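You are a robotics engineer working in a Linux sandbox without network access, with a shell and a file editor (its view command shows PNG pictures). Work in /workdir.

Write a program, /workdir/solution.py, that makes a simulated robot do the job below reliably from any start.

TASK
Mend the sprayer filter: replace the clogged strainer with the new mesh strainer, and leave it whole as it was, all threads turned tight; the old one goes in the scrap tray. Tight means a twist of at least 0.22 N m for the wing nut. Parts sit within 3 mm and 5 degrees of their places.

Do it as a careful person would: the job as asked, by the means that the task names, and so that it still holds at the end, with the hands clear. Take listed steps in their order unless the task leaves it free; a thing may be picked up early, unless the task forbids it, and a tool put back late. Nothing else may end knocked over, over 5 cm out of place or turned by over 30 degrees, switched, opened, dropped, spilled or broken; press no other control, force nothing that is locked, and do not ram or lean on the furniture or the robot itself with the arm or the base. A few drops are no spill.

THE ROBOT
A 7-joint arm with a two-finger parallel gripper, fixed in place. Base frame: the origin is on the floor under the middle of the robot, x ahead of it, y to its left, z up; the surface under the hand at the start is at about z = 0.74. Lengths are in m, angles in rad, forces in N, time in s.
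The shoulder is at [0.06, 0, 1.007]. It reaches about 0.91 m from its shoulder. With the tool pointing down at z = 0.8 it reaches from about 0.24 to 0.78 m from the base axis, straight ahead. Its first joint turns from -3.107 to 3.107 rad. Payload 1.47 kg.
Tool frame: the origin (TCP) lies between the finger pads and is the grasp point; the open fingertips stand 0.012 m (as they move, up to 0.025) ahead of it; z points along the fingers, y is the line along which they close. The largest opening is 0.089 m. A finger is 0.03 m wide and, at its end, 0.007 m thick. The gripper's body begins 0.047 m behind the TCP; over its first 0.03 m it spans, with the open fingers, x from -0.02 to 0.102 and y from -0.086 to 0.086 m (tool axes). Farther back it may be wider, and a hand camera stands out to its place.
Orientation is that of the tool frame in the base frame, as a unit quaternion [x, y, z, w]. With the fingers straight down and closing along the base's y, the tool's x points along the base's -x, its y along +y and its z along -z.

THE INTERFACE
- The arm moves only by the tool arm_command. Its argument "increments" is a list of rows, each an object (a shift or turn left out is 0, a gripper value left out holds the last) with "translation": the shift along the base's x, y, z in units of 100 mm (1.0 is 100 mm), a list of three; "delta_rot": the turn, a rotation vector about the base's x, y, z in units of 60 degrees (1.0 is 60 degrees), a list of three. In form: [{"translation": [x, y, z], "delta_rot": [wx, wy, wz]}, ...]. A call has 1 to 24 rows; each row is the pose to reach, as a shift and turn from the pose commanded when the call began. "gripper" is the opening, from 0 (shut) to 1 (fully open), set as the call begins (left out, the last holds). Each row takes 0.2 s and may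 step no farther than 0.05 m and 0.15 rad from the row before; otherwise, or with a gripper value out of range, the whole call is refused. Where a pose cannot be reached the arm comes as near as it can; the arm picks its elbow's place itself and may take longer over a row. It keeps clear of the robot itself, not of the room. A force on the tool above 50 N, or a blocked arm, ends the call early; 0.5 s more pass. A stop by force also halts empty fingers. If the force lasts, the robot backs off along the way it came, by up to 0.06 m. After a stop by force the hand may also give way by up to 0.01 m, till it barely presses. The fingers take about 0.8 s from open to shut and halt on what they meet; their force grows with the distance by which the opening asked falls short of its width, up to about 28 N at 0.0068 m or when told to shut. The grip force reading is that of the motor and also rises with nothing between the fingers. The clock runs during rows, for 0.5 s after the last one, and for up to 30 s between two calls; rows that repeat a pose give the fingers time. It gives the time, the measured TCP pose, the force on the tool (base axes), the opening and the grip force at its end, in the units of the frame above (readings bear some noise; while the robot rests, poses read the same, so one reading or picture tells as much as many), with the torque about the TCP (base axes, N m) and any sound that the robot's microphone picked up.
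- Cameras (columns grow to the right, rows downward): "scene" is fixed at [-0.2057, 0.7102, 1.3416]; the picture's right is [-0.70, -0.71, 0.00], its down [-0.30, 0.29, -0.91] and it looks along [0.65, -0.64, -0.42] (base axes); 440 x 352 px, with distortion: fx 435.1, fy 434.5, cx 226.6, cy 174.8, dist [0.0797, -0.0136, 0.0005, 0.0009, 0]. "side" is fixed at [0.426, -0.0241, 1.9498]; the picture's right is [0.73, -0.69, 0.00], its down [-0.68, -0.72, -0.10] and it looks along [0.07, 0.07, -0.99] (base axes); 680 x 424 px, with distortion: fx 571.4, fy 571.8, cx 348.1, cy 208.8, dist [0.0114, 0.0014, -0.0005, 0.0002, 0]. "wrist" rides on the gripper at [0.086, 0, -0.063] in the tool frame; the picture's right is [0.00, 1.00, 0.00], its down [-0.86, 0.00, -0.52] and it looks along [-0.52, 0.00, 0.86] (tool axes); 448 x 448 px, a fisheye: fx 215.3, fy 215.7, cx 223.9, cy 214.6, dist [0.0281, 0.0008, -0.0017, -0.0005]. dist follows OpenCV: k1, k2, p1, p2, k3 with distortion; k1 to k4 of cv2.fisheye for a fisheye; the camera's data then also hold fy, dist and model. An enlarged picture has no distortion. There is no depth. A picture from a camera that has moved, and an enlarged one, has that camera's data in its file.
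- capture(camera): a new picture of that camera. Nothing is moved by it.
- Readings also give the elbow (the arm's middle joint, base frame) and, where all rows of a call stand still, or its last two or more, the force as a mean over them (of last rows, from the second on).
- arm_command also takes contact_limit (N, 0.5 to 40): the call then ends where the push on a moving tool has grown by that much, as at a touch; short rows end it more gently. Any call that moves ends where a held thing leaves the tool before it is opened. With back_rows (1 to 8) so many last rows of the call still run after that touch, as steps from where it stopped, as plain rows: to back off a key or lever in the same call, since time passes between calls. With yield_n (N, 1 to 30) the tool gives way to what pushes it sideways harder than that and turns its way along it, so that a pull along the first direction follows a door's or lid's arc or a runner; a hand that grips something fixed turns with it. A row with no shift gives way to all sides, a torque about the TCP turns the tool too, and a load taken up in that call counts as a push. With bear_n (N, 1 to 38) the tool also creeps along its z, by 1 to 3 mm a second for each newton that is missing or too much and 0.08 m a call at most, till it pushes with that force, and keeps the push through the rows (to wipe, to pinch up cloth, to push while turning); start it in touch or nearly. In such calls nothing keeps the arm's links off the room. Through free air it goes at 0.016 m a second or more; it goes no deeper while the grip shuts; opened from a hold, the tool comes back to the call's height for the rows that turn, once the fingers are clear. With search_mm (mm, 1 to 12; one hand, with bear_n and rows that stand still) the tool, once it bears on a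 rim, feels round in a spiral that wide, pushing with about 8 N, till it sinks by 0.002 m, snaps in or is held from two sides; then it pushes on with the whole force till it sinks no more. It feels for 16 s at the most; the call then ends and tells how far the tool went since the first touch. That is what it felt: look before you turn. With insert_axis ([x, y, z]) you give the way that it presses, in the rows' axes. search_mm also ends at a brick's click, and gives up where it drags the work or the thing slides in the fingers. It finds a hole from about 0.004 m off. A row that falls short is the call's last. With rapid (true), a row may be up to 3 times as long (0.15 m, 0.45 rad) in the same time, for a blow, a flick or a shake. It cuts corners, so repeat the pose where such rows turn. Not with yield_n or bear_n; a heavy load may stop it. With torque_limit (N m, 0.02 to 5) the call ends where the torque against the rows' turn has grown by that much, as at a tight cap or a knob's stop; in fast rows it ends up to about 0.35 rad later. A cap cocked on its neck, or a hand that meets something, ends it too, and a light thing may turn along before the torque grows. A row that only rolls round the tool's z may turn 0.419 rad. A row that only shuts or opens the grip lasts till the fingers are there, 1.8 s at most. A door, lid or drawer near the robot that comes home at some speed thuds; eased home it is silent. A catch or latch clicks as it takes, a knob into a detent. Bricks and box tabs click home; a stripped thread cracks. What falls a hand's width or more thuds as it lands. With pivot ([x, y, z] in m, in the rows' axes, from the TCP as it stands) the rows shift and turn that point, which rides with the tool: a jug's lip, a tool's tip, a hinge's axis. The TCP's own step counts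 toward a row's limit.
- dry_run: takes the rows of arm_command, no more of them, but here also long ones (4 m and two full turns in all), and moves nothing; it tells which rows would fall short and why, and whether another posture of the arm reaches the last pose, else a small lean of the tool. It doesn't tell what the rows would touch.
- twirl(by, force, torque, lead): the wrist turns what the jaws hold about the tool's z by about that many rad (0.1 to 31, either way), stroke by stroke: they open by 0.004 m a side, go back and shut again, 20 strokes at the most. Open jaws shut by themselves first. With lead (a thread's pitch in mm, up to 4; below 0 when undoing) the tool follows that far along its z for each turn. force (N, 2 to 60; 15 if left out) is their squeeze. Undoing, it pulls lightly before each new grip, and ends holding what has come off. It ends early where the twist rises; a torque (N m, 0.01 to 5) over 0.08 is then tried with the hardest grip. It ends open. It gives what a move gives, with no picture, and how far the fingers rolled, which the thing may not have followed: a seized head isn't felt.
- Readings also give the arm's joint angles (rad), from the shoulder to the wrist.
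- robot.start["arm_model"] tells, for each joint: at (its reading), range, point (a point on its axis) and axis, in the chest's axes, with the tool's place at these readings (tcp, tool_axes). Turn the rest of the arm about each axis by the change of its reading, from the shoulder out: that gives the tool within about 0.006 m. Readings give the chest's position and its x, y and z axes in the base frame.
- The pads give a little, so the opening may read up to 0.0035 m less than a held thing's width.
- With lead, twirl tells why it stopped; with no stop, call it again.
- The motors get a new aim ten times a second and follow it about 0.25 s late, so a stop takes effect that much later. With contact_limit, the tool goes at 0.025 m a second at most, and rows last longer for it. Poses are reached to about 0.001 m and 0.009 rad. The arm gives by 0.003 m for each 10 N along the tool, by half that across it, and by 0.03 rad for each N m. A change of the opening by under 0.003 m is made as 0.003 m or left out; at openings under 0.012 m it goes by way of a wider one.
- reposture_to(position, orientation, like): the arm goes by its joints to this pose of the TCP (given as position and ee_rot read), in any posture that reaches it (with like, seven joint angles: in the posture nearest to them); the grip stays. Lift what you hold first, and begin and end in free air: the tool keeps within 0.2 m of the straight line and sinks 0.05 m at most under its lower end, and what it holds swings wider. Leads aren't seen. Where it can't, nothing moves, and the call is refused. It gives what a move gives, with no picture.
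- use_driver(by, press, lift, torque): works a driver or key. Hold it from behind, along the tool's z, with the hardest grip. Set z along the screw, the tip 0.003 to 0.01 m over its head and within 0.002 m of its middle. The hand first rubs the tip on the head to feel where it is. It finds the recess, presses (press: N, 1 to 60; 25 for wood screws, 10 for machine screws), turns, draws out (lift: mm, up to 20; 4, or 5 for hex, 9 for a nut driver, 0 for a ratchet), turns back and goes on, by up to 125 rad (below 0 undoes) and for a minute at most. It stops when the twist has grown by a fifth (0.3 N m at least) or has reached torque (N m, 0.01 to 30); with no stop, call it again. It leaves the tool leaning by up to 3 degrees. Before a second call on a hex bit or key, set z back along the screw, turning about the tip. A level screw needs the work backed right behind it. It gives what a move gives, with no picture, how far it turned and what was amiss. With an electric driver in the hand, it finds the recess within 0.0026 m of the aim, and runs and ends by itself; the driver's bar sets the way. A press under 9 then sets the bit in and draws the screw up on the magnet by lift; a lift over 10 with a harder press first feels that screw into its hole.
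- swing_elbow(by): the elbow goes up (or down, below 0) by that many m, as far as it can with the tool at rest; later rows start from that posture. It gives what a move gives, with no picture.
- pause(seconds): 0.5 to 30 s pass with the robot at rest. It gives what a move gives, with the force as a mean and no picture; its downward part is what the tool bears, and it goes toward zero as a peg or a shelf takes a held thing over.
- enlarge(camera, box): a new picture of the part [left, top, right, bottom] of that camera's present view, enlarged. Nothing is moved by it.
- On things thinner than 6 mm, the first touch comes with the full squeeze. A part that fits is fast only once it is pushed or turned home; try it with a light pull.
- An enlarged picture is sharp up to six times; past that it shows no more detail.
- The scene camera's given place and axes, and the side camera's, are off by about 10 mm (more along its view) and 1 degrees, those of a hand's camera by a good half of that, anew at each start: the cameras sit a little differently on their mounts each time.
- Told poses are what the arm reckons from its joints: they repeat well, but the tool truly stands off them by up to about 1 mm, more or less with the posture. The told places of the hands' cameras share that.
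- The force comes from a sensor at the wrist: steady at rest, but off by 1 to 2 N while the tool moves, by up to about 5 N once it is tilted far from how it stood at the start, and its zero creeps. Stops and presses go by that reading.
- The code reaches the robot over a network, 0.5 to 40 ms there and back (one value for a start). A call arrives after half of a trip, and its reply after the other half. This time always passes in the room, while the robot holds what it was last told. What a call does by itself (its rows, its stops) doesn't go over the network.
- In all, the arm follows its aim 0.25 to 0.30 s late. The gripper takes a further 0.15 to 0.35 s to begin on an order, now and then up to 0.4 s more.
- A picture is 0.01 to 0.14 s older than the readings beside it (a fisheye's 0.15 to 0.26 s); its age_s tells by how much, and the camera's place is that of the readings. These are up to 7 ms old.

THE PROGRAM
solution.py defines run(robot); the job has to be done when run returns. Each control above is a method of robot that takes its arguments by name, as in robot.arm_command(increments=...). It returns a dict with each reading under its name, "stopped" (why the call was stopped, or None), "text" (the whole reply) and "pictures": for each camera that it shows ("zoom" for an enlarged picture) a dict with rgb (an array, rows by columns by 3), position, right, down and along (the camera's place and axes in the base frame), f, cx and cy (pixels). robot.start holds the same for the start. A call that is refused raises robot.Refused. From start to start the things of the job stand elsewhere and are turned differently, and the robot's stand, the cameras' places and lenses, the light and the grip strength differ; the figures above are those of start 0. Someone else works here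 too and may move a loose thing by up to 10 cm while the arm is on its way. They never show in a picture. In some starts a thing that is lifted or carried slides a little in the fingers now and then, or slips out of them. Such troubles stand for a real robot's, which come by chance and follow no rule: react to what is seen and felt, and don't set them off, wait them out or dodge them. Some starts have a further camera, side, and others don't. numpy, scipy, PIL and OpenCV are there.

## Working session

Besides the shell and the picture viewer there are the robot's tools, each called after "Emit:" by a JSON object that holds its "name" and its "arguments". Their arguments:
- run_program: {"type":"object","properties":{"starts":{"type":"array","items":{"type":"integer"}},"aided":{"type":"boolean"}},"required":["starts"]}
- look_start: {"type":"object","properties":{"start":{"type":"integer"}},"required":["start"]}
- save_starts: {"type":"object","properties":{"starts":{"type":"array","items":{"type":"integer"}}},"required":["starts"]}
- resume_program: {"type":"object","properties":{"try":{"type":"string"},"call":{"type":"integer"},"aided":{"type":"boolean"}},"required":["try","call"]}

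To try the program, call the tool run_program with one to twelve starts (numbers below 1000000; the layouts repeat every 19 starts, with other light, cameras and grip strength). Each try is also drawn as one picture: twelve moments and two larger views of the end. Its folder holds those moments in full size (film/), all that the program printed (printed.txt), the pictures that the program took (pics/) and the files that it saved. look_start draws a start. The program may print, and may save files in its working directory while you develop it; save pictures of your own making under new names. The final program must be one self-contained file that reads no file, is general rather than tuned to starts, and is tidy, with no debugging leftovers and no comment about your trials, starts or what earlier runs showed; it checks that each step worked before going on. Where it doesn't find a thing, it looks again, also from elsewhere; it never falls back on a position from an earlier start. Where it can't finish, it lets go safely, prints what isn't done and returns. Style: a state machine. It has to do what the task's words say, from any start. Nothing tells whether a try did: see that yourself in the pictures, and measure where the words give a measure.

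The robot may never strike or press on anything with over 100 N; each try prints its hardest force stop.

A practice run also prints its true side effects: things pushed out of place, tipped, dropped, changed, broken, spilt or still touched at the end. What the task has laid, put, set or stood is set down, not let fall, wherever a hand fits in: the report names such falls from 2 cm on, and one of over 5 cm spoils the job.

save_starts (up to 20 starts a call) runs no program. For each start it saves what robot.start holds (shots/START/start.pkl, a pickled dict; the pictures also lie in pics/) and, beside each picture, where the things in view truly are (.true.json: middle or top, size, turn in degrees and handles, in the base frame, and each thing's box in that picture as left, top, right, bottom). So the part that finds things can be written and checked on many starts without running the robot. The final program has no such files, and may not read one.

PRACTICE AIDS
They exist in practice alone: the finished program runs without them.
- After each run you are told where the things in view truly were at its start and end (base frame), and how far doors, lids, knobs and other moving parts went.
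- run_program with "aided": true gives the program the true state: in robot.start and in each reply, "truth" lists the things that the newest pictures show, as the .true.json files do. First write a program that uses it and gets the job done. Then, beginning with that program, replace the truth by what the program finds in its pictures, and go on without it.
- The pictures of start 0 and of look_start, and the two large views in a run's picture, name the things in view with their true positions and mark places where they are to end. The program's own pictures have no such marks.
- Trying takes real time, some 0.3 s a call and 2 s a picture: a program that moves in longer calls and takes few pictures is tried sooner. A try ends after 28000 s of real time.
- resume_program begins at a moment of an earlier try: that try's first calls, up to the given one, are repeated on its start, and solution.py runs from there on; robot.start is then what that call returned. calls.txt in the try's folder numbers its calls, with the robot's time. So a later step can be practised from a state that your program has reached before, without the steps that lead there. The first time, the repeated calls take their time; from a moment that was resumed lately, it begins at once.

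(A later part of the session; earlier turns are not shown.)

View /workdir/runs/038_start147/film.png

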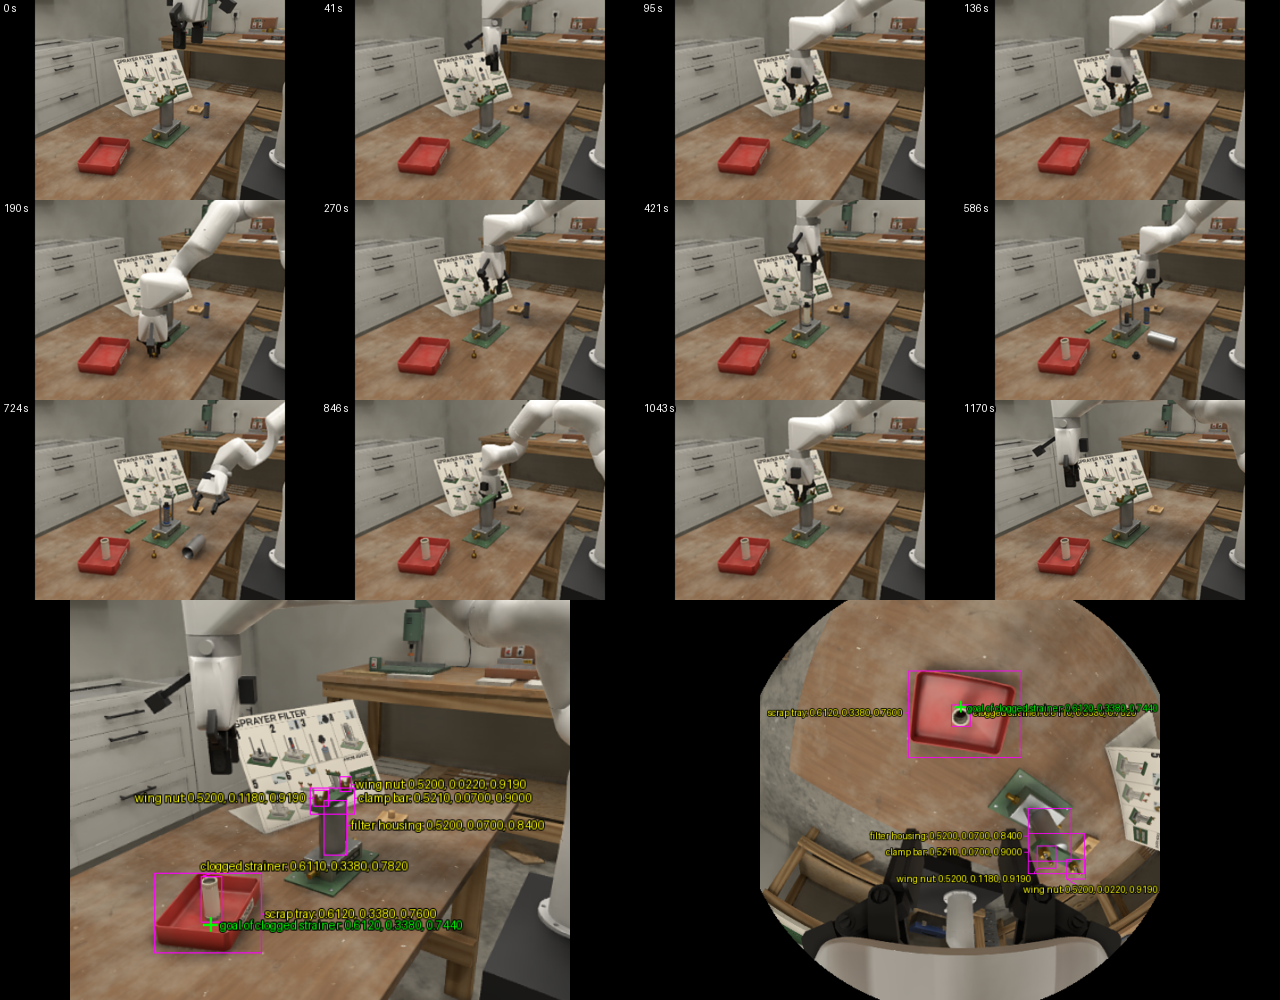

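```bash
cd /workdir && cp -r src dev/src_038 && cat src/00_head.py src/10_geometry.py src/20_shapes.py src/30_view.py
```

```text
"""Mends the sprayer filter: takes it apart, scraps the clogged strainer, fits the new one, closes it.

The parts are known by their shapes and colours. Their places are found by fitting these shapes to the
hand camera's pictures, before every grip and again while they are held. The job itself is the state
machine in class Job.
"""
import collections
import contextlib
import copy
import enum
import functools
import math

import cv2
import numpy as np
from scipy import ndimage
from scipy.spatial import ConvexHull
from scipy.spatial.transform import Rotation

# ---------------------------------------------------------------- geometry

UP = np.array([0.0, 0.0, 1.0])
MM = 0.001


def unit(v):
    return v / (np.linalg.norm(v, axis=-1, keepdims=True) + 1e-12)


def wrap(angle, period=2 * math.pi):
    return (angle + period / 2) % period - period / 2


def turn(vector):
    return Rotation.from_rotvec(vector).as_matrix()


def about_x(angle):
    return turn([angle, 0, 0])


def about_y(angle):
    return turn([0, angle, 0])


def about_z(angle):
    return turn([0, 0, angle])


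class Pose:
    """A rigid placement: x -> R x + p."""

    def __init__(self, p=(0, 0, 0), R=None):
        self.p = np.array(p, float)
        self.R = np.eye(3) if R is None else np.array(R, float)

    def __matmul__(self, other):
        return Pose(self.R @ other.p + self.p, self.R @ other.R)

    def __call__(self, points):
        return np.asarray(points) @ self.R.T + self.p

    def inverse(self):
        return Pose(-self.R.T @ self.p, self.R.T)

    def shifted(self, shift):
        return Pose(self.p + shift, self.R)

    def nudged(self, step):
        """Shifted by step[:3] and turned about its own origin by step[3:], in the outer axes."""
        return Pose(self.p + step[:3], turn(step[3:]) @ self.R)

    @property
    def yaw(self):
        return math.atan2(self.R[1, 0], self.R[0, 0])

    @property
    def tilt(self):
        return angle_between(self.R[:, 2], UP)


def apart(one, other, distance, angle):
    """Whether two poses differ by more than a distance or an angle."""
    return np.linalg.norm(one.p - other.p) > distance or Rotation.from_matrix(one.R @ other.R.T).magnitude() > angle


def far_from(point, others, distance=0.015):
    return all(np.linalg.norm(point - other) > distance for other in others)


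def angle_between(one, other):
    return math.acos(np.clip(unit(one) @ unit(other), -1, 1))


def righting(axis, tilt):
    """The least turn that brings an axis to a tilt from the vertical."""
    return turn(unit(np.cross(axis, UP)) * (angle_between(axis, UP) - tilt))


class Solid:
    """A convex solid: its corners, face planes and edges with the normals on their two sides."""

    def __init__(self, corners, colour=None):
        self.corners = np.array(corners, float)
        self.colour = colour
        hull = ConvexHull(self.corners)
        self.planes = np.unique(hull.equations.round(7), axis=0)
        self.triangles, self.normals = self.corners[hull.simplices], hull.equations[:, :3]
        self.edges = []
        for face, (simplex, neighbours) in enumerate(zip(hull.simplices, hull.neighbors)):
            for k, other in enumerate(neighbours):
                one, two = hull.equations[face, :3], hull.equations[other, :3]
                if other > face and one @ two < 0.99999:
                    ends = self.corners[np.delete(simplex, k)]
                    self.edges.append((ends[0], ends[1], one, two, one @ two < 0.6))

    def scatter(self, density):
        """Points strewn over the faces, so many to the square metre, and their normals."""
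        first, second, third = self.triangles.transpose(1, 0, 2)
        areas = np.linalg.norm(np.cross(second - first, third - first), axis=1) / 2
        chance = np.random.default_rng(0)
        faces = chance.choice(len(areas), math.ceil(areas.sum() * density), p=areas / areas.sum())
        shares = chance.dirichlet([1, 1, 1], len(faces))
        return (self.triangles[faces] * shares[..., None]).sum(axis=1), self.normals[faces]

    def hides(self, points, eye):
        """Which points have this solid between them and the eye."""
        height = points @ self.planes[:, :3].T + self.planes[:, 3] + 0.25 * MM
        rate = (eye - points) @ self.planes[:, :3].T
        with np.errstate(divide="ignore", invalid="ignore"):
            crossing = -height / rate
        enter = np.where(rate < 0, crossing, 0).max(axis=1)
        leave = np.where(rate >= 0, crossing, 1).min(axis=1)
        return enter < leave

    def distance(self, points):
        """A lower bound of the points' distance from the solid; below zero inside it."""
        return (points @ self.planes[:, :3].T + self.planes[:, 3]).max(axis=1)


def circle(radius, z, x=0.0, y=0.0, count=32):
    angles = np.arange(count) * 2 * math.pi / count
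    return MM * np.column_stack([x + radius * np.cos(angles), y + radius * np.sin(angles), np.full(count, z)])


def lathe(profile, colour=None, x=0.0, y=0.0):
    """A turned solid from (radius, z) pairs in mm."""
    return Solid(np.vstack([circle(radius, z, x, y) for radius, z in profile]), colour)


def block(xs, ys, zs, colour=None):
    """A box from its limits in mm."""
    return Solid([(x * MM, y * MM, z * MM) for x in xs for y in ys for z in zs], colour)


class Shape:
    """Solids with rims (radius, z, x, y, facing) drawn on them, and points along all their edges."""

    def __init__(self, solids, rims=(), spacing=1.5):
        self.solids, self.rims = list(solids), list(rims)
        self.corners = np.vstack([solid.corners for solid in self.solids])
        edges = [edge for solid in self.solids for edge in solid.edges]
        for radius, z, x, y, facing in rims:
            ring = circle(radius, z, x, y)
            edges += [(a, b, facing * UP, facing * UP, True) for a, b in zip(ring, np.roll(ring, 1, axis=0))]
        samples = []
        for a, b, one, two, sharp in edges:
            count = max(1, round(np.linalg.norm(b - a) / (spacing * MM)))
            along = unit(b - a)
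            samples += [(*(a + (b - a) * (k + 0.5) / count), *along, *one, *two, sharp) for k in range(count)]
        table = np.array(samples, float)
        self.points, self.tangents = table[:, 0:3], table[:, 3:6]
        self.sides = table[:, 6:9], table[:, 9:12]
        self.sharp = table[:, 12] > 0

    def hides(self, points, eye):
        hidden = np.zeros(len(points), bool)
        for solid in self.solids:
            hidden |= solid.hides(points, eye)
        return hidden

    def distance(self, points):
        return np.min([solid.distance(points) for solid in self.solids], axis=0)

    def sinks_into(self, pose, other, place):
        """How deep its edges at a pose reach into another shape at a place."""
        return -other.distance((place.inverse() @ pose)(self.points)).min()

    def hidden(self, points, pose, eye, covers):
        """Which of its own points are behind the shape itself or one of the covers (shape, pose)."""
        hidden = self.hides(points, pose.inverse()(eye))
        for shape, place in covers:
            back = place.inverse()
            hidden |= shape.hides(back(pose(points)), back(eye))
        return hidden

    def outline(self, pose, eye, covers=()):
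        """The edge points (own frame) and tangents that show from the eye."""
        one, two = (((pose.inverse()(eye) - self.points) * side).sum(axis=1) > 0 for side in self.sides)
        chosen = np.flatnonzero((one ^ two) | (self.sharp & one))
        chosen = chosen[~self.hidden(self.points[chosen], pose, eye, covers)]
        return self.points[chosen], self.tangents[chosen]

    def front(self):
        """Points strewn over the faces that look along its z axis."""
        strewn = [solid.scatter(20000) for solid in self.solids]
        return np.vstack([points[normals[:, 2] > 0.3] for points, normals in strewn])

    def paint(self):
        """Points on the coloured faces but not in their holes, with their normals and colours."""
        solids = [solid for solid in self.solids if solid.colour]
        density = 900 / np.ptp(self.corners, axis=0).max() ** 2 / len(solids) ** 0.5
        strewn = [solid.scatter(density) for solid in solids]
        points, normals = (np.vstack(column) for column in zip(*strewn))
        colours = np.concatenate([[solid.colour] * len(spots) for solid, (spots, _) in zip(solids, strewn)])
        keep = np.ones(len(points), bool)
        for radius, z, x, y, _ in self.rims:
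            offset = points / MM - [x, y, z]
            keep &= (np.hypot(offset[:, 0], offset[:, 1]) > radius) | (np.abs(offset[:, 2]) > 0.5)
        return points[keep], normals[keep], colours[keep]

    def skin(self, pose, eye, covers=()):
        """The painted points (own frame) that face the eye, and their colours."""
        points, normals, colours = self.paint
        chosen = np.flatnonzero((unit(pose.inverse()(eye) - points) * normals).sum(axis=1) > 0.4)
        chosen = chosen[::len(chosen) // 150 + 1]
        chosen = chosen[~self.hidden(points[chosen], pose, eye, covers)]
        return points[chosen], colours[chosen]
# ---------------------------------------------------------------- shapes (mm, origin at the foot)

STUD = 48
STUD_TOP = 182.5 * MM
BAR_TOP = 166 * MM


def wing(side):
    profile = [(6.6, 11.6), (9.0, 1.0), (18.8, 9.8), (20.4, 22.8), (18.0, 24.6), (12.2, 25.4)]
    return Solid([(side * x * MM, y * MM, z * MM) for x, z in profile for y in (-2.1, 2.1)], "brass")


def strainer_shape(ring_colour, mesh_colour):
    return Shape([lathe([(14, 0), (14, 7.2)], ring_colour), lathe([(14, 68.8), (14, 76)], ring_colour),
                  lathe([(13.4, 7.2), (13.4, 68.8)], mesh_colour)], [(10.5, 76, 0, 0, 1), (10.5, 0, 0, 0, -1)])


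def tray_shape():
    corners = [circle(11, z, x, y, 16) for x in (-74, 74) for y in (-54, 54) for z in (0, 40)]
    return Shape([Solid(np.vstack(corners), "red")], spacing=4)


NUT = Shape([lathe([(9.2, 0), (9.2, 11.6)], "brass"), wing(1), wing(-1)],
            [(4.3, 11.6, 0, 0, 1), (4.3, 0, 0, 0, -1)], spacing=1)
BAR = Shape([block((-64, 64), (-13, 13), (0, 12), "green")],
            [(4.85, z, x, 0, facing) for x in (-STUD, STUD) for z, facing in ((12, 1), (0, -1))])
HOUSING = Shape([lathe([(25.2, 0), (25.2, 104.6)]), lathe([(25.2, 104.6), (24.1, 106.8), (21.5, 108)], "steel")],
                [(24.1, 106.8, 0, 0, 1), (22.4, 0, 0, 0, -1)], spacing=2)
STOPPER = Shape([lathe([(9, 0), (10.3, 2), (10.3, 8)], "black"), lathe([(15, 8), (15, 11)], "black"),
                 lathe([(8.9, 11), (8.9, 23.8), (7.7, 25)], "black")], spacing=1)
NEW_STRAINER = strainer_shape("blue", None)
OLD_STRAINER = strainer_shape("beige", "beige")
TRAY = tray_shape()
TRAY_WALLS = Shape([*(block((x, x + 6), (-65, 65), (0, 40)) for x in (-85, 79)),
                    *(block((-85, 85), (y, y + 6), (0, 40)) for y in (-65, 59)),
                    block((-85, 85), (-65, 65), (0, 3))], spacing=20)

SCREW_RIMS = [(3.9, 5.3, x, y, 1) for x in (-86, 86) for y in (-46, 46)]
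BODY_SOLIDS = [block((-99, 99), (-59, 59), (0, 5), "green"), block((-62.5, 62.5), (-34, 34), (5, 46)),
               *(lathe([(4, 46), (4, 180.8), (2.95, 182.3)], x=x) for x in (-STUD, STUD))]
HOSE_TAILS = [block((-74, 74), (-10, 10), (15, 35)), block((-95, 95), (-6, 6), (19, 31))]
SPIGOT = [lathe([(21.4, 46), (21.4, 52)]), lathe([(9.3, 52), (9.3, 96), (5.5, 101)])]
BARE_FILTER = Shape([*BODY_SOLIDS, *HOSE_TAILS, *SPIGOT], spacing=10)
CLOSED_FILTER = Shape([*BODY_SOLIDS, lathe([(25.2, 46), (25.2, 150.6), (24.1, 152.8), (21.5, 154)]),
                       block((-64, 64), (-13, 13), (154, 166), "green")], SCREW_RIMS, spacing=2)


def fingertip(opening):
    """How far the fingertips stand ahead of the TCP; they swing back as they open."""
    return MM * np.interp(opening / MM, [0, 19, 28, 40, 51, 70, 89], [24.2, 25.1, 24.8, 24.1, 22.5, 18.6, 12.2])


@functools.cache
def finger_shape(opening):
    """Pads, links and palm in the tool frame."""
    tip, half = fingertip(opening) / MM, opening / MM / 2
    pad = [(half, tip), (half + 7, tip), (half, tip - 40), (half + 14, tip - 40)]
    link = [(half + 3, tip - 36), (half + 20, tip - 36), (10, -47), (46 + 0.85 * half, -47), (46 + 0.85 * half, -72)]
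    solids = [Solid([(x * MM, side * y * MM, z * MM) for y, z in profile for x in (-15, 15)])
              for profile in (pad, link) for side in (-1, 1)]
    palm = [(x * a * MM, y * MM, z * MM) for a, z in ((21, -47), (40, -100)) for x in (-1, 1) for y in (-43, 43)]
    return Shape([*solids, Solid(palm)], spacing=8)


HAND_BODY = Shape([block((38, 102), (-24, 24), (-100, -53)), block((-58, -20), (-23, 23), (-120, -78)),
                   block((-42, 42), (-45, 45), (-290, -100))], spacing=12)
WRIST_JOINTS = Shape([lathe([(125, -300), (125, -200)]), lathe([(80, -300), (80, -200)])], spacing=25)
# ---------------------------------------------------------------- pictures and edge fitting


class Calibration:
    """The hand camera's true pose in its told frame, and the table's colour as it sees it."""

    def __init__(self):
        self.mount = Pose()
        self.wood = np.zeros(3)


class View:
    """One picture, its camera's told pose, and the (shape, pose) that may stand in front of things."""

    def __init__(self, picture, told, calibration, covers=()):
        self.rgb = np.asarray(picture["rgb"], np.float32)
        self.size = np.array(self.rgb.shape[1::-1])
        self.told, self.calibration = told, calibration
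        self.focal = np.array([picture["f"], picture.get("fy", picture["f"])], float)
        self.centre = np.array([picture["cx"], picture["cy"]], float)
        self.fisheye = picture["dist"] if picture.get("model") == "fisheye" else None
        self.covers = list(covers)
        self.tones = cv2.GaussianBlur(16 * np.sqrt(self.rgb + 4), (0, 0), 0.7)

    @property
    def camera(self):
        return self.told @ self.calibration.mount

    def seen_from(self, frame):
        """The same picture with its camera and covers told in another frame."""
        view = copy.copy(self)
        view.told = frame.inverse() @ self.told
        view.covers = [(shape, frame.inverse() @ pose) for shape, pose in self.covers]
        return view

    def coarse(self, point, step):
        """The picture shrunk, if need be, till so many metres at a point are three pixels."""
        scale = 3 * np.linalg.norm(point - self.camera.p) / (step * self.focal[0])
        if self.fisheye is not None or scale >= 1:
            return self
        rgb = cv2.resize(self.rgb, None, fx=scale, fy=scale, interpolation=cv2.INTER_AREA)
        picture = dict(zip(("f", "fy", "cx", "cy"), scale * np.array([*self.focal, *self.centre])), rgb=rgb)
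        return View(picture, self.told, self.calibration, self.covers)

    def reaches(self, point, error):
        """Shrinking search widths (pixels) for edges that may be off by so many metres at a point."""
        widest = max(5.0, error * self.focal[0] / np.linalg.norm(point - self.camera.p))
        return [round(reach) for reach in np.geomspace(widest, 3, 4)]

    def project(self, points, mount=None):
        local = (self.told @ (mount or self.calibration.mount)).inverse()(points)
        if self.fisheye is None:
            flat = local[..., :2] / np.maximum(local[..., 2:], 1e-3)
        else:
            aside = np.hypot(local[..., 0], local[..., 1])[..., None] + 1e-9
            angle = np.minimum(np.arctan2(aside, local[..., 2:]), 1.5)
            flat = local[..., :2] / aside * angle * np.polyval([*self.fisheye[::-1], 1], angle ** 2)
        return flat * self.focal + self.centre - 0.5

    def ground(self, pixel, z):
        """Where a pixel's ray comes down to height z; far off if it does not."""
        flat = (np.asarray(pixel) + 0.5 - self.centre) / self.focal
        if self.fisheye is not None:
            bent = angle = np.linalg.norm(flat)
            for _ in range(4):
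                angle = bent / np.polyval([*self.fisheye[::-1], 1], angle ** 2)
            flat = unit(flat) * math.tan(min(angle, 1.5))
        ray = self.camera.R @ [*flat, 1.0]
        return self.camera.p + ray * (z - self.camera.p[2]) / min(ray[2], -1e-3)

    def inside(self, pixels, margin=0):
        inside = ((pixels >= margin) & (pixels <= self.size - 1 - margin)).all(axis=-1)
        if self.fisheye is not None:
            inside &= np.linalg.norm((pixels - self.centre) / self.focal, axis=-1) < 1.11
        return inside

    def cells(self, pixels):
        """Row and column indices of the nearest pixels."""
        whole = np.clip(np.rint(pixels), 0, self.size - 1).astype(int)
        return whole[..., 1], whole[..., 0]

    def silhouette(self, shape, pose, grow=0):
        mask = np.zeros(self.rgb.shape[:2], np.uint8)
        for solid in shape.solids:
            corners = np.clip(self.project(pose(solid.corners)), -3000, 3000)
            cv2.fillConvexPoly(mask, cv2.convexHull(np.rint(corners).astype(np.int32)), 1)
        return cv2.dilate(mask, np.ones((2 * grow + 1, 2 * grow + 1), np.uint8)) > 0

    def unobstructed(self):
        columns, rows = np.meshgrid(*(np.arange(n) for n in self.size))
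        mask = self.inside(np.dstack([columns, rows]), 1)
        for shape, pose in self.covers:
            mask &= ~self.silhouette(shape, pose, 3)
        return mask

    def chroma(self):
        """Red against green, blue against green, and brightness, all as logarithms."""
        red, green, blue = np.log(cv2.GaussianBlur(self.rgb, (0, 0), 0.9) + 6).transpose(2, 0, 1)
        return np.dstack([red - green, blue - green, (red + green + blue) / 3])

    def colours(self):
        """Masks of the colours that matter. They are judged against the table's, which undoes any cast."""
        red, blue, light = (self.chroma - self.calibration.wood).transpose(2, 0, 1)
        warm, purple = (red - blue) / 2, red + blue
        grey = (warm < -0.09) & (np.abs(purple) < 0.12)
        masks = {"wood": (warm > -0.095) & (warm < 0.17) & (purple > -0.04) & (purple < 0.08) & (light > -1.1),
                 "green": (red < -0.15) & (purple < -0.12) & (blue > -0.3),
                 "red": (red > 0.22) & (blue > 0.0),
                 "blue": (blue > 0.28) & (red < -0.1),
                 "brass": (blue < -0.25) & (purple < -0.22) & (red > -0.22),
                 "black": (grey & (light < -0.2)) | ((light < -1.25) & (np.abs(purple) < 0.2)),
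                 "steel": grey & (light > -0.45),
                 "beige": (warm < -0.035) & (warm > -0.2) & (purple < -0.02) & (purple > -0.14) & (light > -0.7)}
        return {name: mask & self.unobstructed for name, mask in masks.items()}

    def edge_maps(self):
        """For eight directions of the normal: how surely an edge runs within two pixels."""
        across, down = (cv2.Sobel(self.tones, cv2.CV_32F, *order) / 8 for order in ((1, 0), (0, 1)))
        slopes = np.array([np.linalg.norm(across * math.cos(a) + down * math.sin(a), axis=2)
                           for a in np.arange(8) * math.pi / 8])
        sure = trust(slopes) * (slopes / (slopes.max(axis=0) + 1e-6)) ** 4
        return np.array([cv2.blur(cv2.dilate(layer, np.ones((3, 3), np.uint8)), (3, 3)) for layer in sure])

    def edge_pixels(self, points, tangents, mount=None):
        """Pixels of edge points, and the edges' normals in the picture."""
        pixels = self.project(points, mount)
        along = unit(self.project(points + 1e-4 * tangents, mount) - pixels)
        return pixels, along[:, ::-1] * [-1, 1]

    def steps(self, pixels, normals, reach, keep=4):
        """Offsets and strengths of the strongest colour steps across each edge, within reach pixels."""
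        offsets = np.arange(-reach - 1, reach + 1.25, 0.5)
        profile = 0
        for aside in (-1.5, 0, 1.5):
            spots = (pixels + aside * normals[:, ::-1] * [1, -1])[:, None] + offsets[:, None] * normals[:, None]
            profile = profile + cv2.remap(self.tones, spots.astype(np.float32), None, cv2.INTER_LINEAR,
                                          borderMode=cv2.BORDER_REPLICATE) / 3
        slope = np.linalg.norm(2 * ndimage.gaussian_filter1d(profile, 1.2, axis=1, order=1), axis=2)
        before, here, after = slope[:, :-2], slope[:, 1:-1], slope[:, 2:]
        peaks = np.where((here > before) & (here >= after), here, 0)
        exact = offsets[1:-1] + 0.25 * (before - after) / np.minimum(before - 2 * here + after, -1e-6)
        best = np.argsort(-peaks, axis=1)[:, :keep]
        strength = np.take_along_axis(peaks, best, axis=1)
        return np.where(strength > 0, np.take_along_axis(exact, best, axis=1), 0), strength


def trust(strength):
    """How surely a colour step of this strength is an edge and not grain."""
    return strength ** 3 / (strength ** 3 + 5.0 ** 3)


def table_colour(view, centre):
    """The median chroma of the warm-coloured table round a point."""
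    reach = np.linspace(-0.3, 0.3, 60)
    pixels = view.project(centre + np.array([(x, y, 0) for x in reach for y in reach]))
    cells = view.cells(pixels[view.inside(pixels)])
    samples = view.chroma[cells][view.unobstructed[cells]]
    red, blue = samples[:, 0], samples[:, 1]
    warm = samples[(red - blue > 0.27) & (np.abs(red + blue) < 0.2)]
    return np.median(warm if len(warm) > 0.15 * len(samples) else samples, axis=0)


class Fit:
    """A fitted pose, the camera's mount, and the share of the shape's outline that the pictures bear out."""

    def __init__(self, pose, mount, support):
        self.pose, self.mount, self.support = pose, mount, support
        self.quality = support


def fit_shape(shape, pose, views, freedom, reaches=(10, 5, 3), mount_freedom=None, covers=(), pivot=np.zeros(3)):
    """Moves the shape till its edges lie on the pictures' edges.

    freedom holds the likely errors of the pose: three shifts and three turns about the pivot (own frame).
    With mount_freedom the camera's mount is fitted too.
    """
    scale = np.array([*freedom, *(np.zeros(6) if mount_freedom is None else mount_freedom)], float)
    free = np.flatnonzero(scale > 0)
    mount0 = views[0].calibration.mount

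    def unpack(x):
        step = np.zeros(12)
        step[free] = x * scale[free]
        return (pose @ Pose(pivot)).nudged(step[:6]) @ Pose(-pivot), mount0.nudged(step[6:])

    x, support = np.zeros(len(free)), 0.0
    for reach in reaches:
        here, mount = unpack(x)
        rows, offsets, strengths = [], [], []
        nearby = [unpack(x + 0.01 * row) for row in np.eye(len(x))]
        for view in views:
            points, tangents = shape.outline(here, (view.told @ mount).p, [*view.covers, *covers])
            pixels, normals = view.edge_pixels(here(points), tangents @ here.R.T, mount)
            seen = view.inside(pixels, 3)
            if seen.sum() < 5:
                continue
            points, pixels, normals = points[seen], pixels[seen], normals[seen]
            columns = [((view.project(there(points), other) - pixels) * normals).sum(axis=1) / 0.01
                       for there, other in nearby]
            offset, strength = view.steps(pixels, normals, reach)
            rows.append(np.column_stack(columns))
            offsets.append(offset)
            strengths.append(strength)
        if not rows:
            return Fit(here, mount, 0.0)
        rows, offsets, strengths = np.vstack(rows), np.vstack(offsets), np.vstack(strengths)
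        sure = trust(strengths)
        merit = sure * np.sqrt(strengths / (strengths.max(axis=1, keepdims=True) + 1e-9))
        step = np.zeros(len(x))
        for blur in np.geomspace(reach / 2, max(0.7, reach / 6), 8):
            misses = offsets - (rows @ step)[:, None]
            weights = merit * np.exp(-0.5 * (misses / blur) ** 2)
            weights /= weights.sum(axis=1, keepdims=True) + 0.25
            weights /= 6 * blur ** 2
            normal = rows.T @ (rows * weights.sum(axis=1)[:, None]) + np.eye(len(x))
            step += np.linalg.solve(normal, rows.T @ (weights * misses).sum(axis=1) - x - step)
        x += step
        misses = offsets - (rows @ step)[:, None]
        support = float((sure * np.exp(-0.5 * (misses / 1.5) ** 2)).max(axis=1).mean())
    return Fit(*unpack(x), support)
```

```bash
cd /workdir && cat src/35_search.py src/37_kinds.py src/40_arm.py
```

```text
# ---------------------------------------------------------------- searching for things

FAINT, SEEN, SURE = 0.33, 0.4, 0.5
PADS = np.array([0, 0, 0.018])


def thinned(*columns, count=70):
    picks = np.unique(np.linspace(0, len(columns[0]) - 1, count).astype(int)) if len(columns[0]) else []
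    return [column[picks] for column in columns]


def grid(xs, ys, zs):
    return np.array([(x, y, z) for x in xs for y in ys for z in zs], float)


def colour_match(shape, pose, view, shifts=np.zeros((1, 3)), covers=()):
    """For each shift: how many of the shape's painted points show their colour, and how many show at all."""
    points, colours = shape.skin(pose, view.camera.p, covers)
    pixels = view.project(pose(points) + shifts[:, None])
    rows, columns = view.cells(pixels)
    seen = view.unobstructed[rows, columns] & view.inside(pixels)
    matches = np.zeros(len(shifts))
    for colour in set(colours):
        matches += (view.colours[colour][rows, columns] & seen & (colours == colour)).sum(axis=1)
    return matches, seen.sum(axis=1)


def colour_share(shape, pose, views, covers=()):
    """How much of the shape's paint shows its colour; a half if next to none of it is in sight."""
    matches, seen = np.sum([colour_match(shape, pose, view, covers=covers) for view in views], axis=0)
    return float((matches[0] + 1.5) / (seen[0] + 3))


def likeness(shape, pose, view, shifts):
    """A quick score, by edges and colour, of the shape standing at each shift from the pose."""
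    points, tangents = thinned(*shape.outline(pose, view.camera.p))
    _, normals = view.edge_pixels(pose(points), tangents @ pose.R.T)
    directions = np.rint(np.arctan2(normals[:, 1], normals[:, 0]) / (math.pi / 8)).astype(int) % 8
    pixels = view.project(pose(points) + shifts[:, None])
    rows, columns = view.cells(pixels)
    seen = view.unobstructed[rows, columns] & view.inside(pixels)
    edges = np.where(seen, view.edge_maps[directions, rows, columns], 0.15).mean(axis=1)
    matches, seen = colour_match(shape, pose, view, shifts)
    return edges * (0.25 + (matches + 2) / (seen + 5))


def likeliest(shape, poses, views, shifts, count):
    """The best few of the poses, each at its best shift."""
    ranked = []
    for pose in poses:
        scores = sum(likeness(shape, pose, view, shifts) for view in views)
        ranked.append((scores.max(), pose.shifted(shifts[scores.argmax()])))
    return [pose for _, pose in sorted(ranked, key=lambda entry: -entry[0])[:count]]


def blobs(view, colour, area, z):
    """The middles, at height z, of the patches of a colour that are about as large as the given area."""
    mask = cv2.morphologyEx(view.colours[colour].astype(np.uint8), cv2.MORPH_CLOSE, np.ones((3, 3), np.uint8))
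    _, _, sizes, centres = cv2.connectedComponentsWithStats(mask)
    for size, centre in zip(sizes[1:, cv2.CC_STAT_AREA], centres[1:]):
        point = view.ground(centre, z)
        expected = area * (view.focal[0] / np.linalg.norm(point - view.camera.p)) ** 2
        if max(4, 0.12 * expected) < size < 6 * expected:
            yield point, centre


class Kind:
    """A sort of thing: its shape, the ways it can rest, and the colour patches that give it away.

    patches are the middles of those patches (mm, own frame), area their size (mm²), period the turn about
    its own axis after which it looks the same (0 for round things), and tilts those it can rest at (degrees).
    """

    def __init__(self, name, shape, colour, patches, area, period, tilts=(0,)):
        self.name, self.shape, self.colour, self.period = name, shape, colour, period
        self.patches, self.area = np.array(patches) * MM, area * MM ** 2
        self.tilts = np.radians(tilts)
        self.height = shape.corners[:, 2].max()
        self.middle = UP * self.height / 2
        self.size = np.ptp(shape.corners, axis=0).max()

    def resting(self, rotation, level):
        """The pose so turned, with its middle over the origin and its lowest corner at the level."""
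        return Pose([*-(rotation @ self.middle)[:2], level - (self.shape.corners @ rotation[2]).min()], rotation)

    def nearest_tilt(self, pose):
        return self.tilts[np.abs(self.tilts - pose.tilt).argmin()]

    def settled(self, pose, tilt, level):
        """The pose rocked to a tilt and set on a level."""
        rotation = righting(pose.R[:, 2], tilt) @ pose.R
        return Pose([*pose.p[:2], self.resting(rotation, level).p[2]], rotation)

    def attitudes(self):
        step = 0.13 if self.size > 0.11 else 0.22
        for tilt in self.tilts:
            span = 2 * math.pi if math.sin(tilt) > 0.1 else self.period
            yield from (about_z(yaw) @ about_x(tilt) for yaw in np.arange(0, span + 1e-6, step))


def guesses(kind, view, centre, level):
    """The likeliest resting poses of a thing that has one of its patches at a pixel."""
    reach = np.linspace(-1, 1, 9) * min(0.2 * kind.size, 1.3 * math.sqrt(kind.area))
    rests = [kind.resting(rotation, level) for rotation in kind.attitudes()]
    poses = [rest.shifted(view.ground(centre, patch[2]) - patch) for rest in rests for patch in rest(kind.patches)]
    return likeliest(kind.shape, poses, [view], grid(reach, reach, [0]), 4)


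def spins(kind, pose, span):
    """The pose turned about its own axis by up to span, unless the thing is round or the fingers square it."""
    angles = np.arange(-span, span + 0.01, 0.125) if kind.shape is NUT else [0]
    return [pose @ Pose(R=about_z(angle)) for angle in angles]


def aligned(kind, pose, view, span):
    """The likeliest of those turns, within a few millimetres of the pose."""
    steps = np.array([-2, 0, 2]) * MM
    coarse = view.coarse(pose(kind.middle), 2 * MM)
    turned, = likeliest(kind.shape, spins(kind, pose, span), [coarse], grid(steps, steps, steps), 1)
    return Pose(pose.p, turned.R)


def share_in_sight(shape, pose, views, covers):
    """How much of a shape's outline is not behind the covers."""
    visible, whole = (sum(len(shape.outline(pose, view.camera.p, hiding)[0]) for view in views)
                      for hiding in (covers, ()))
    return visible / max(whole, 1)


def rated(fit, shape, views, covers=()):
    """The fit with a quality that also counts its colour, and how much of it there is to be seen."""
    colour = min(1.0, 0.2 + colour_share(shape, fit.pose, views, covers) / 0.7)
    fit.quality = fit.support * colour * min(1.0, 2 * share_in_sight(shape, fit.pose, views, covers))
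    return fit


def refine(kind, pose, views, error=0.0, loose=False, covers=()):
    """Fits a thing from a guess, turning it about its middle. A loose fit frees its height and tilt too."""
    turns = 0.15 if kind.period or abs(pose.R[2, 2]) < 0.95 else 0.0
    freedom = [0.006, 0.006, 0.004 if loose else 0.0004, *[0.15 if loose else 0.0] * 2, turns]
    reaches = views[0].reaches(pose(kind.middle), error) if error else (6, 3, 2)
    fit = fit_shape(kind.shape, pose, views, freedom, reaches, covers=covers, pivot=kind.middle)
    return rated(fit, kind.shape, views, covers)


def best_of(fits):
    return max(filter(None, fits), key=lambda fit: fit.quality, default=None)


def search(kind, views, level, remoteness, credible=lambda fit: True, covers=()):
    """The first sure fit of a thing resting at a level, or else the best faint one.

    Patches of its colour are tried in the order of their remoteness, and not at all if that is over 1.
    """
    height = level + kind.patches[:, 2].mean()
    patches = [(remoteness(point), view, centre)
               for view in views for point, centre in blobs(view, kind.colour, kind.area, height)]
    best = None
    for _, view, centre in sorted((patch for patch in patches if patch[0] < 1), key=lambda patch: patch[0])[:20]:
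        fits = [refine(kind, pose, views, covers=covers) for pose in guesses(kind, view, centre, level)]
        best = best_of([best, *(fit for fit in fits if fit.quality > FAINT and credible(fit))])
        if best and best.quality > SURE:
            break
    return best


def around(centre, radius):
    """A remoteness that grows to 1 at a radius from a centre."""
    return lambda point: np.linalg.norm((point - centre)[:2]) / radius


def examine(kind, pose, views, covers):
    """Settles from close-ups how a thing rests that is known to be about at a pose."""
    middle = pose(kind.middle)
    level = pose(kind.shape.corners)[:, 2].min()
    rests = [kind.resting(rotation, level).shifted(middle * [1, 1, 0]) for rotation in kind.attitudes()]
    steps = np.linspace(-9, 9, 7) * MM
    coarse = [view.coarse(middle, 2.5 * MM) for view in views]
    poses = [pose, *likeliest(kind.shape, rests, coarse, grid(steps, steps, steps[1::2] / 1.5), 5)]
    views = [view.coarse(middle, kind.size / 45) for view in views]
    return best_of(refine(kind, guess, views, 4 * MM, True, covers) for guess in poses)


def in_hand(kind, hold, view):
    """Fits a held part (tool frame) where it should be, or else wherever it has slid or swung to."""
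    swung = [Pose(PADS, about_y(pitch)) @ pose.shifted(-PADS)
             for pose in spins(kind, hold, 0.5)[::2] for pitch in np.linspace(-0.6, 0.6, 15)]
    shifts = grid(np.arange(-12, 13, 2), [0], np.arange(-6, 37, 2)) * MM
    poses = [aligned(kind, hold, view, 0.5), *likeliest(kind.shape, swung, [view.coarse(PADS, 2 * MM)], shifts, 5)]
    freedom = [0.004, 0.0003, 0.004, 0.005, 0.08, 0.1 if kind.shape is NUT else 0]
    reaches = view.reaches(PADS, 3 * MM)
    firm, *others = (rated(fit_shape(kind.shape, pose, [view], freedom, reaches, pivot=pose.inverse()(PADS)),
                           kind.shape, [view]) for pose in poses)
    moved = best_of(others)
    return moved if moved.quality > firm.quality + 0.06 else firm
class Grip:
    """How a part is taken (mm): how far along it, and how wide it is there.

    For a standing part, along is the TCP's place. For a lying one it is the place that the pads meet, and
    depth how far under the part's axis they reach.
    """

    def __init__(self, along, width, depth=0):
        self.along, self.width, self.depth = along * MM, width * MM, depth * MM


class PartKind(Kind):
    """A kind of loose part, its grips from the top and from the side, and the tilt from which it rights itself."""

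    def __init__(self, *kind, top, side, steady, reversible=False):
        super().__init__(*kind)
        self.top, self.side, self.steady, self.reversible = top, side, steady, reversible
        self.reversal = Pose(UP * self.height, about_x(math.pi))


STRAINER_HANDLING = {"top": Grip(84, 28), "side": Grip(54, 27, 12), "steady": 0.15, "reversible": True}
FILTER = Kind("filter", CLOSED_FILTER, "green", [(0, 0, 30)], 9000, math.pi)
SCRAP_TRAY = Kind("scrap tray", TRAY, "red", [(0, 0, 25)], 22000, math.pi)
MESH_STRAINER = PartKind("mesh strainer", NEW_STRAINER, "blue", [(0, 0, 73), (0, 0, 3)], 400, 0, (0, 90),
                         **STRAINER_HANDLING)
CLOGGED_STRAINER = PartKind("clogged strainer", OLD_STRAINER, "beige", [(0, 0, 73), (0, 0, 38)], 900, 0, (0, 90),
                            **STRAINER_HANDLING)
STRAINER_STOPPER = PartKind("stopper", STOPPER, "black", [(0, 0, 14)], 700, 0, (0, 51, 116, 180),
                            top=Grip(38, 17.8), side=Grip(9.5, 30, 11), steady=0.4)
FILTER_HOUSING = PartKind("housing", HOUSING, "steel", [(0, 0, 107), (0, 0, 54)], 1700, 0, (0, 90, 180),
                          top=Grip(98, 50.7), side=Grip(80, 50.7, 15), steady=0.15)
CLAMP_BAR = PartKind("clamp bar", BAR, "green", [(0, 0, 10)], 3300, math.pi, (0, 90),
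                     top=Grip(26.8, 26), side=Grip(6, 12, -4), steady=0.9, reversible=True)
WING_NUT = PartKind("wing nut", NUT, "brass", [(0, 0, 12)], 520, math.pi, (0, 90, 117),
                    top=Grip(27.5, 18.5), side=Grip(20, 39.5, 8), steady=0.55)
# ---------------------------------------------------------------- the arm

SHOULDER = np.array([0.06, 0.0, 1.007])
FULL_OPENING = 0.0888
FINGERS_DOWN = np.diag([1.0, -1.0, -1.0])
UPPER_ARM, FOREARM = 0.298, 0.351
WRIST_RANGE = 2.8


def azimuth(point):
    return math.atan2(point[1] - SHOULDER[1], point[0] - SHOULDER[0])


def radius_of(points):
    return np.linalg.norm((np.asarray(points) - SHOULDER)[..., :2], axis=-1)


def at_polar(radius, angle, z):
    return np.array([SHOULDER[0] + radius * math.cos(angle), SHOULDER[1] + radius * math.sin(angle), z])


def tool_pose(position, heading, pitch=0.0, roll=0.0):
    """Fingers down, the camera's side toward heading; a positive pitch raises the camera's side."""
    return Pose(position, about_z(heading) @ FINGERS_DOWN @ about_y(pitch) @ about_x(roll))


def swing_of(tool):
    """How far the wrist is rolled from the middle of its range."""
    return wrap(tool.yaw - azimuth(tool.p))


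def lean_of(tool):
    return math.pi - tool.tilt


def in_reach(tool, spare=0.012):
    """Whether the arm gets to a tool pose with its elbow up, and its wrist neither flipped nor wound up."""
    axis = tool.R[:, 2]
    forearm = flange = tool.p - 0.247 * axis - SHOULDER
    for _ in range(3):
        offset = unit(forearm - (forearm @ axis) * axis)
        wrist = flange - 0.076 * offset
        span = np.linalg.norm(wrist)
        if not 0.16 < span < UPPER_ARM + FOREARM - spare:
            return False
        bend = math.acos((span ** 2 + FOREARM ** 2 - UPPER_ARM ** 2) / (2 * span * FOREARM))
        forearm = turn(unit(np.cross(UP, wrist)) * (bend + 0.22)) @ wrist / span
    bent_down = np.cross(forearm, axis) @ unit(np.cross(UP, wrist))
    return bent_down > 0.05 and radius_of(tool.p) > 0.22 and angle_between(offset, tool.R[:, 0]) <= WRIST_RANGE


def arc(start, goal):
    """Tool poses from start to goal, round the shoulder and within the wrist's range. Long turns are made upright."""
    def coordinates(tool):
        _, pitch, roll = Rotation.from_matrix(tool.R @ FINGERS_DOWN).as_euler("ZYX")
        return np.array([radius_of(tool.p), azimuth(tool.p), tool.p[2], swing_of(tool), -pitch, roll])

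    def leg(first, last):
        change = last - first
        length = math.hypot(change[0], change[1] * max(first[0], last[0]), change[2])
        count = math.ceil(max(length / 0.035, (abs(change[1] + change[3]) + np.abs(change[4:]).sum()) / 0.14, 1))
        return [tool_pose(at_polar(*c[:3]), c[1] + c[3], c[4], c[5]) for c in np.linspace(first, last, count + 1)[1:]]

    ends = [coordinates(start), coordinates(goal)]
    far = abs(ends[1][3] - ends[0][3]) > 0.3
    upright = [np.array([min(end[0], 0.65), *end[1:4], 0, 0]) for end in ends if far and np.abs(end[4:]).sum() > 0.25]
    stations = [ends[0], *upright, ends[1]]
    return [tool for first, last in zip(stations, stations[1:]) for tool in leg(first, last)]


def line(start, goal, step=0.035):
    """Tool poses along the straight way from start to goal."""
    change = np.concatenate([goal.p - start.p, Rotation.from_matrix(goal.R @ start.R.T).as_rotvec()])
    count = math.ceil(max(np.linalg.norm(change[:3]) / step, np.linalg.norm(change[3:]) / 0.145, 1))
    return [start.nudged(change * k / count) for k in range(1, count + 1)]


def rows_for(start, poses):
    return [{"translation": ((pose.p - start.p) / 0.1).tolist(),
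             "delta_rot": (Rotation.from_matrix(pose.R @ start.R.T).as_rotvec() / (math.pi / 3)).tolist()}
            for pose in poses]


class Slipped(Exception):
    """The held part has left the fingers."""


class Arm:
    """The robot's calls in terms of poses.

    aim is the commanded tool pose, pose the measured one, and load the width of what is being carried.
    contorted tells that the elbow has wandered aside or the wrist has flipped.
    """

    def __init__(self, robot):
        self.robot = robot
        self.calibration = Calibration()
        self.load = None
        self.note(robot.start)
        self.aim = self.pose
        self.lens = robot.start["pictures"].get("wrist") or robot.capture(camera="wrist")["pictures"]["wrist"]
        axes = Rotation.from_matrix(np.column_stack([self.lens[key] for key in ("right", "down", "along")]))
        self.eye = self.pose.inverse() @ Pose(self.lens["position"], axes.as_matrix())

    def note(self, reply):
        self.pose = Pose(reply["position"], Rotation.from_quat(reply["ee_rot"]).as_matrix())
        self.force = np.array(reply.get("mean force", reply["force"]), float)
        self.torque = np.array(reply["torque"], float)
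        self.width = reply["grip_width"]
        self.contorted = abs(reply["joint angles"][2]) > 0.8 or reply["joint angles"][5] < 0
        self.stopped = reply.get("stopped") or next((key for key in reply if key.startswith("out of reach")), None)
        self.resting = False
        if self.stopped:
            self.aim = self.pose
        if self.load and (self.width < self.load - 5 * MM or "left" in (self.stopped or "")):
            self.load = None
            raise Slipped

    def follow(self, poses, **options):
        """Goes through the poses; tells whether it got to the last without a stop."""
        for first in range(0, len(poses), 21):
            batch = poses[first:first + 21]
            rows = rows_for(self.aim, batch)
            self.aim = batch[-1]
            self.note(self.robot.arm_command(increments=rows, **options))
            if self.stopped:
                return False
        return True

    def move(self, goal, step=0.035, **options):
        return self.follow(line(self.aim, goal, step), **options)

    def shift(self, shift, step=0.035, **options):
        return self.move(self.aim.shifted(shift), step, **options)

    def roll(self, angle, rise=0.0, step=0.395, **options):
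        """Rolls the upright tool about its axis, anticlockwise from above, by less than a full turn."""
        count = math.ceil(abs(angle) / step)
        rows = [{"translation": [0, 0, rise * k / count / 0.1], "delta_rot": [0, 0, angle * k / count / (math.pi / 3)]}
                for k in range(1, count + 1)]
        self.aim = self.aim.nudged(np.array([0, 0, rise, 0, 0, angle]))
        self.note(self.robot.arm_command(increments=rows, **options))
        return not self.stopped

    def settle(self, goal):
        """Goes to a goal in free air, and takes out any drift between the aim and the measured pose."""
        if apart(self.aim, goal, 0.2 * MM, 0.003):
            self.move(goal)
        if not self.stopped and apart(self.pose, goal, 1.3 * MM, 0.013):
            self.aim = self.pose
            self.move(goal)

    def grip(self, opening):
        self.load = None
        self.follow([self.aim], gripper=float(np.clip(opening / FULL_OPENING, 0, 1)))

    def rest(self):
        if not self.resting:
            self.note(self.robot.pause(seconds=0.5))
            self.resting = True

    def unwind(self):
        """Lifts the hand high and, if the joints find a way, goes to the posture with the elbow up."""
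        angle = azimuth(self.aim.p)
        goal = tool_pose(at_polar(0.45, angle, 1.2), angle)
        if self.aim.p[2] < 1.1:
            self.shift((1.12 - self.aim.p[2]) * UP)
        like = [angle, 0.0, 0.0, 1.4, 0.0, 1.8, 0.0]
        quaternion = Rotation.from_matrix(goal.R).as_quat().tolist()
        with contextlib.suppress(self.robot.Refused):
            reply = self.robot.reposture_to(position=goal.p.tolist(), orientation=quaternion, like=like)
            self.aim = goal
            self.note(reply)

    def view(self, picture):
        fingers = finger_shape(round(self.width, 3)), self.pose
        return View(picture, self.pose @ self.eye, self.calibration, [fingers])

    def photo(self):
        self.rest()
        return self.view(self.robot.capture(camera="wrist")["pictures"]["wrist"])

    def close_up(self, points, margin=1.25):
        """An enlarged picture of the given points."""
        self.rest()
        wide = self.view(self.lens)
        pixels = wide.project(points)
        low, high = pixels.min(axis=0), pixels.max(axis=0)
        half = np.clip((high - low).max() / 2 * margin, 38, 125)
        centre = np.clip((low + high) / 2, half + 20, wide.size - half - 20)
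        box = [int(v) for v in (*(centre - half), *(centre + half))]
        return self.view(self.robot.enlarge(camera="wrist", box=box)["pictures"]["zoom"])
```

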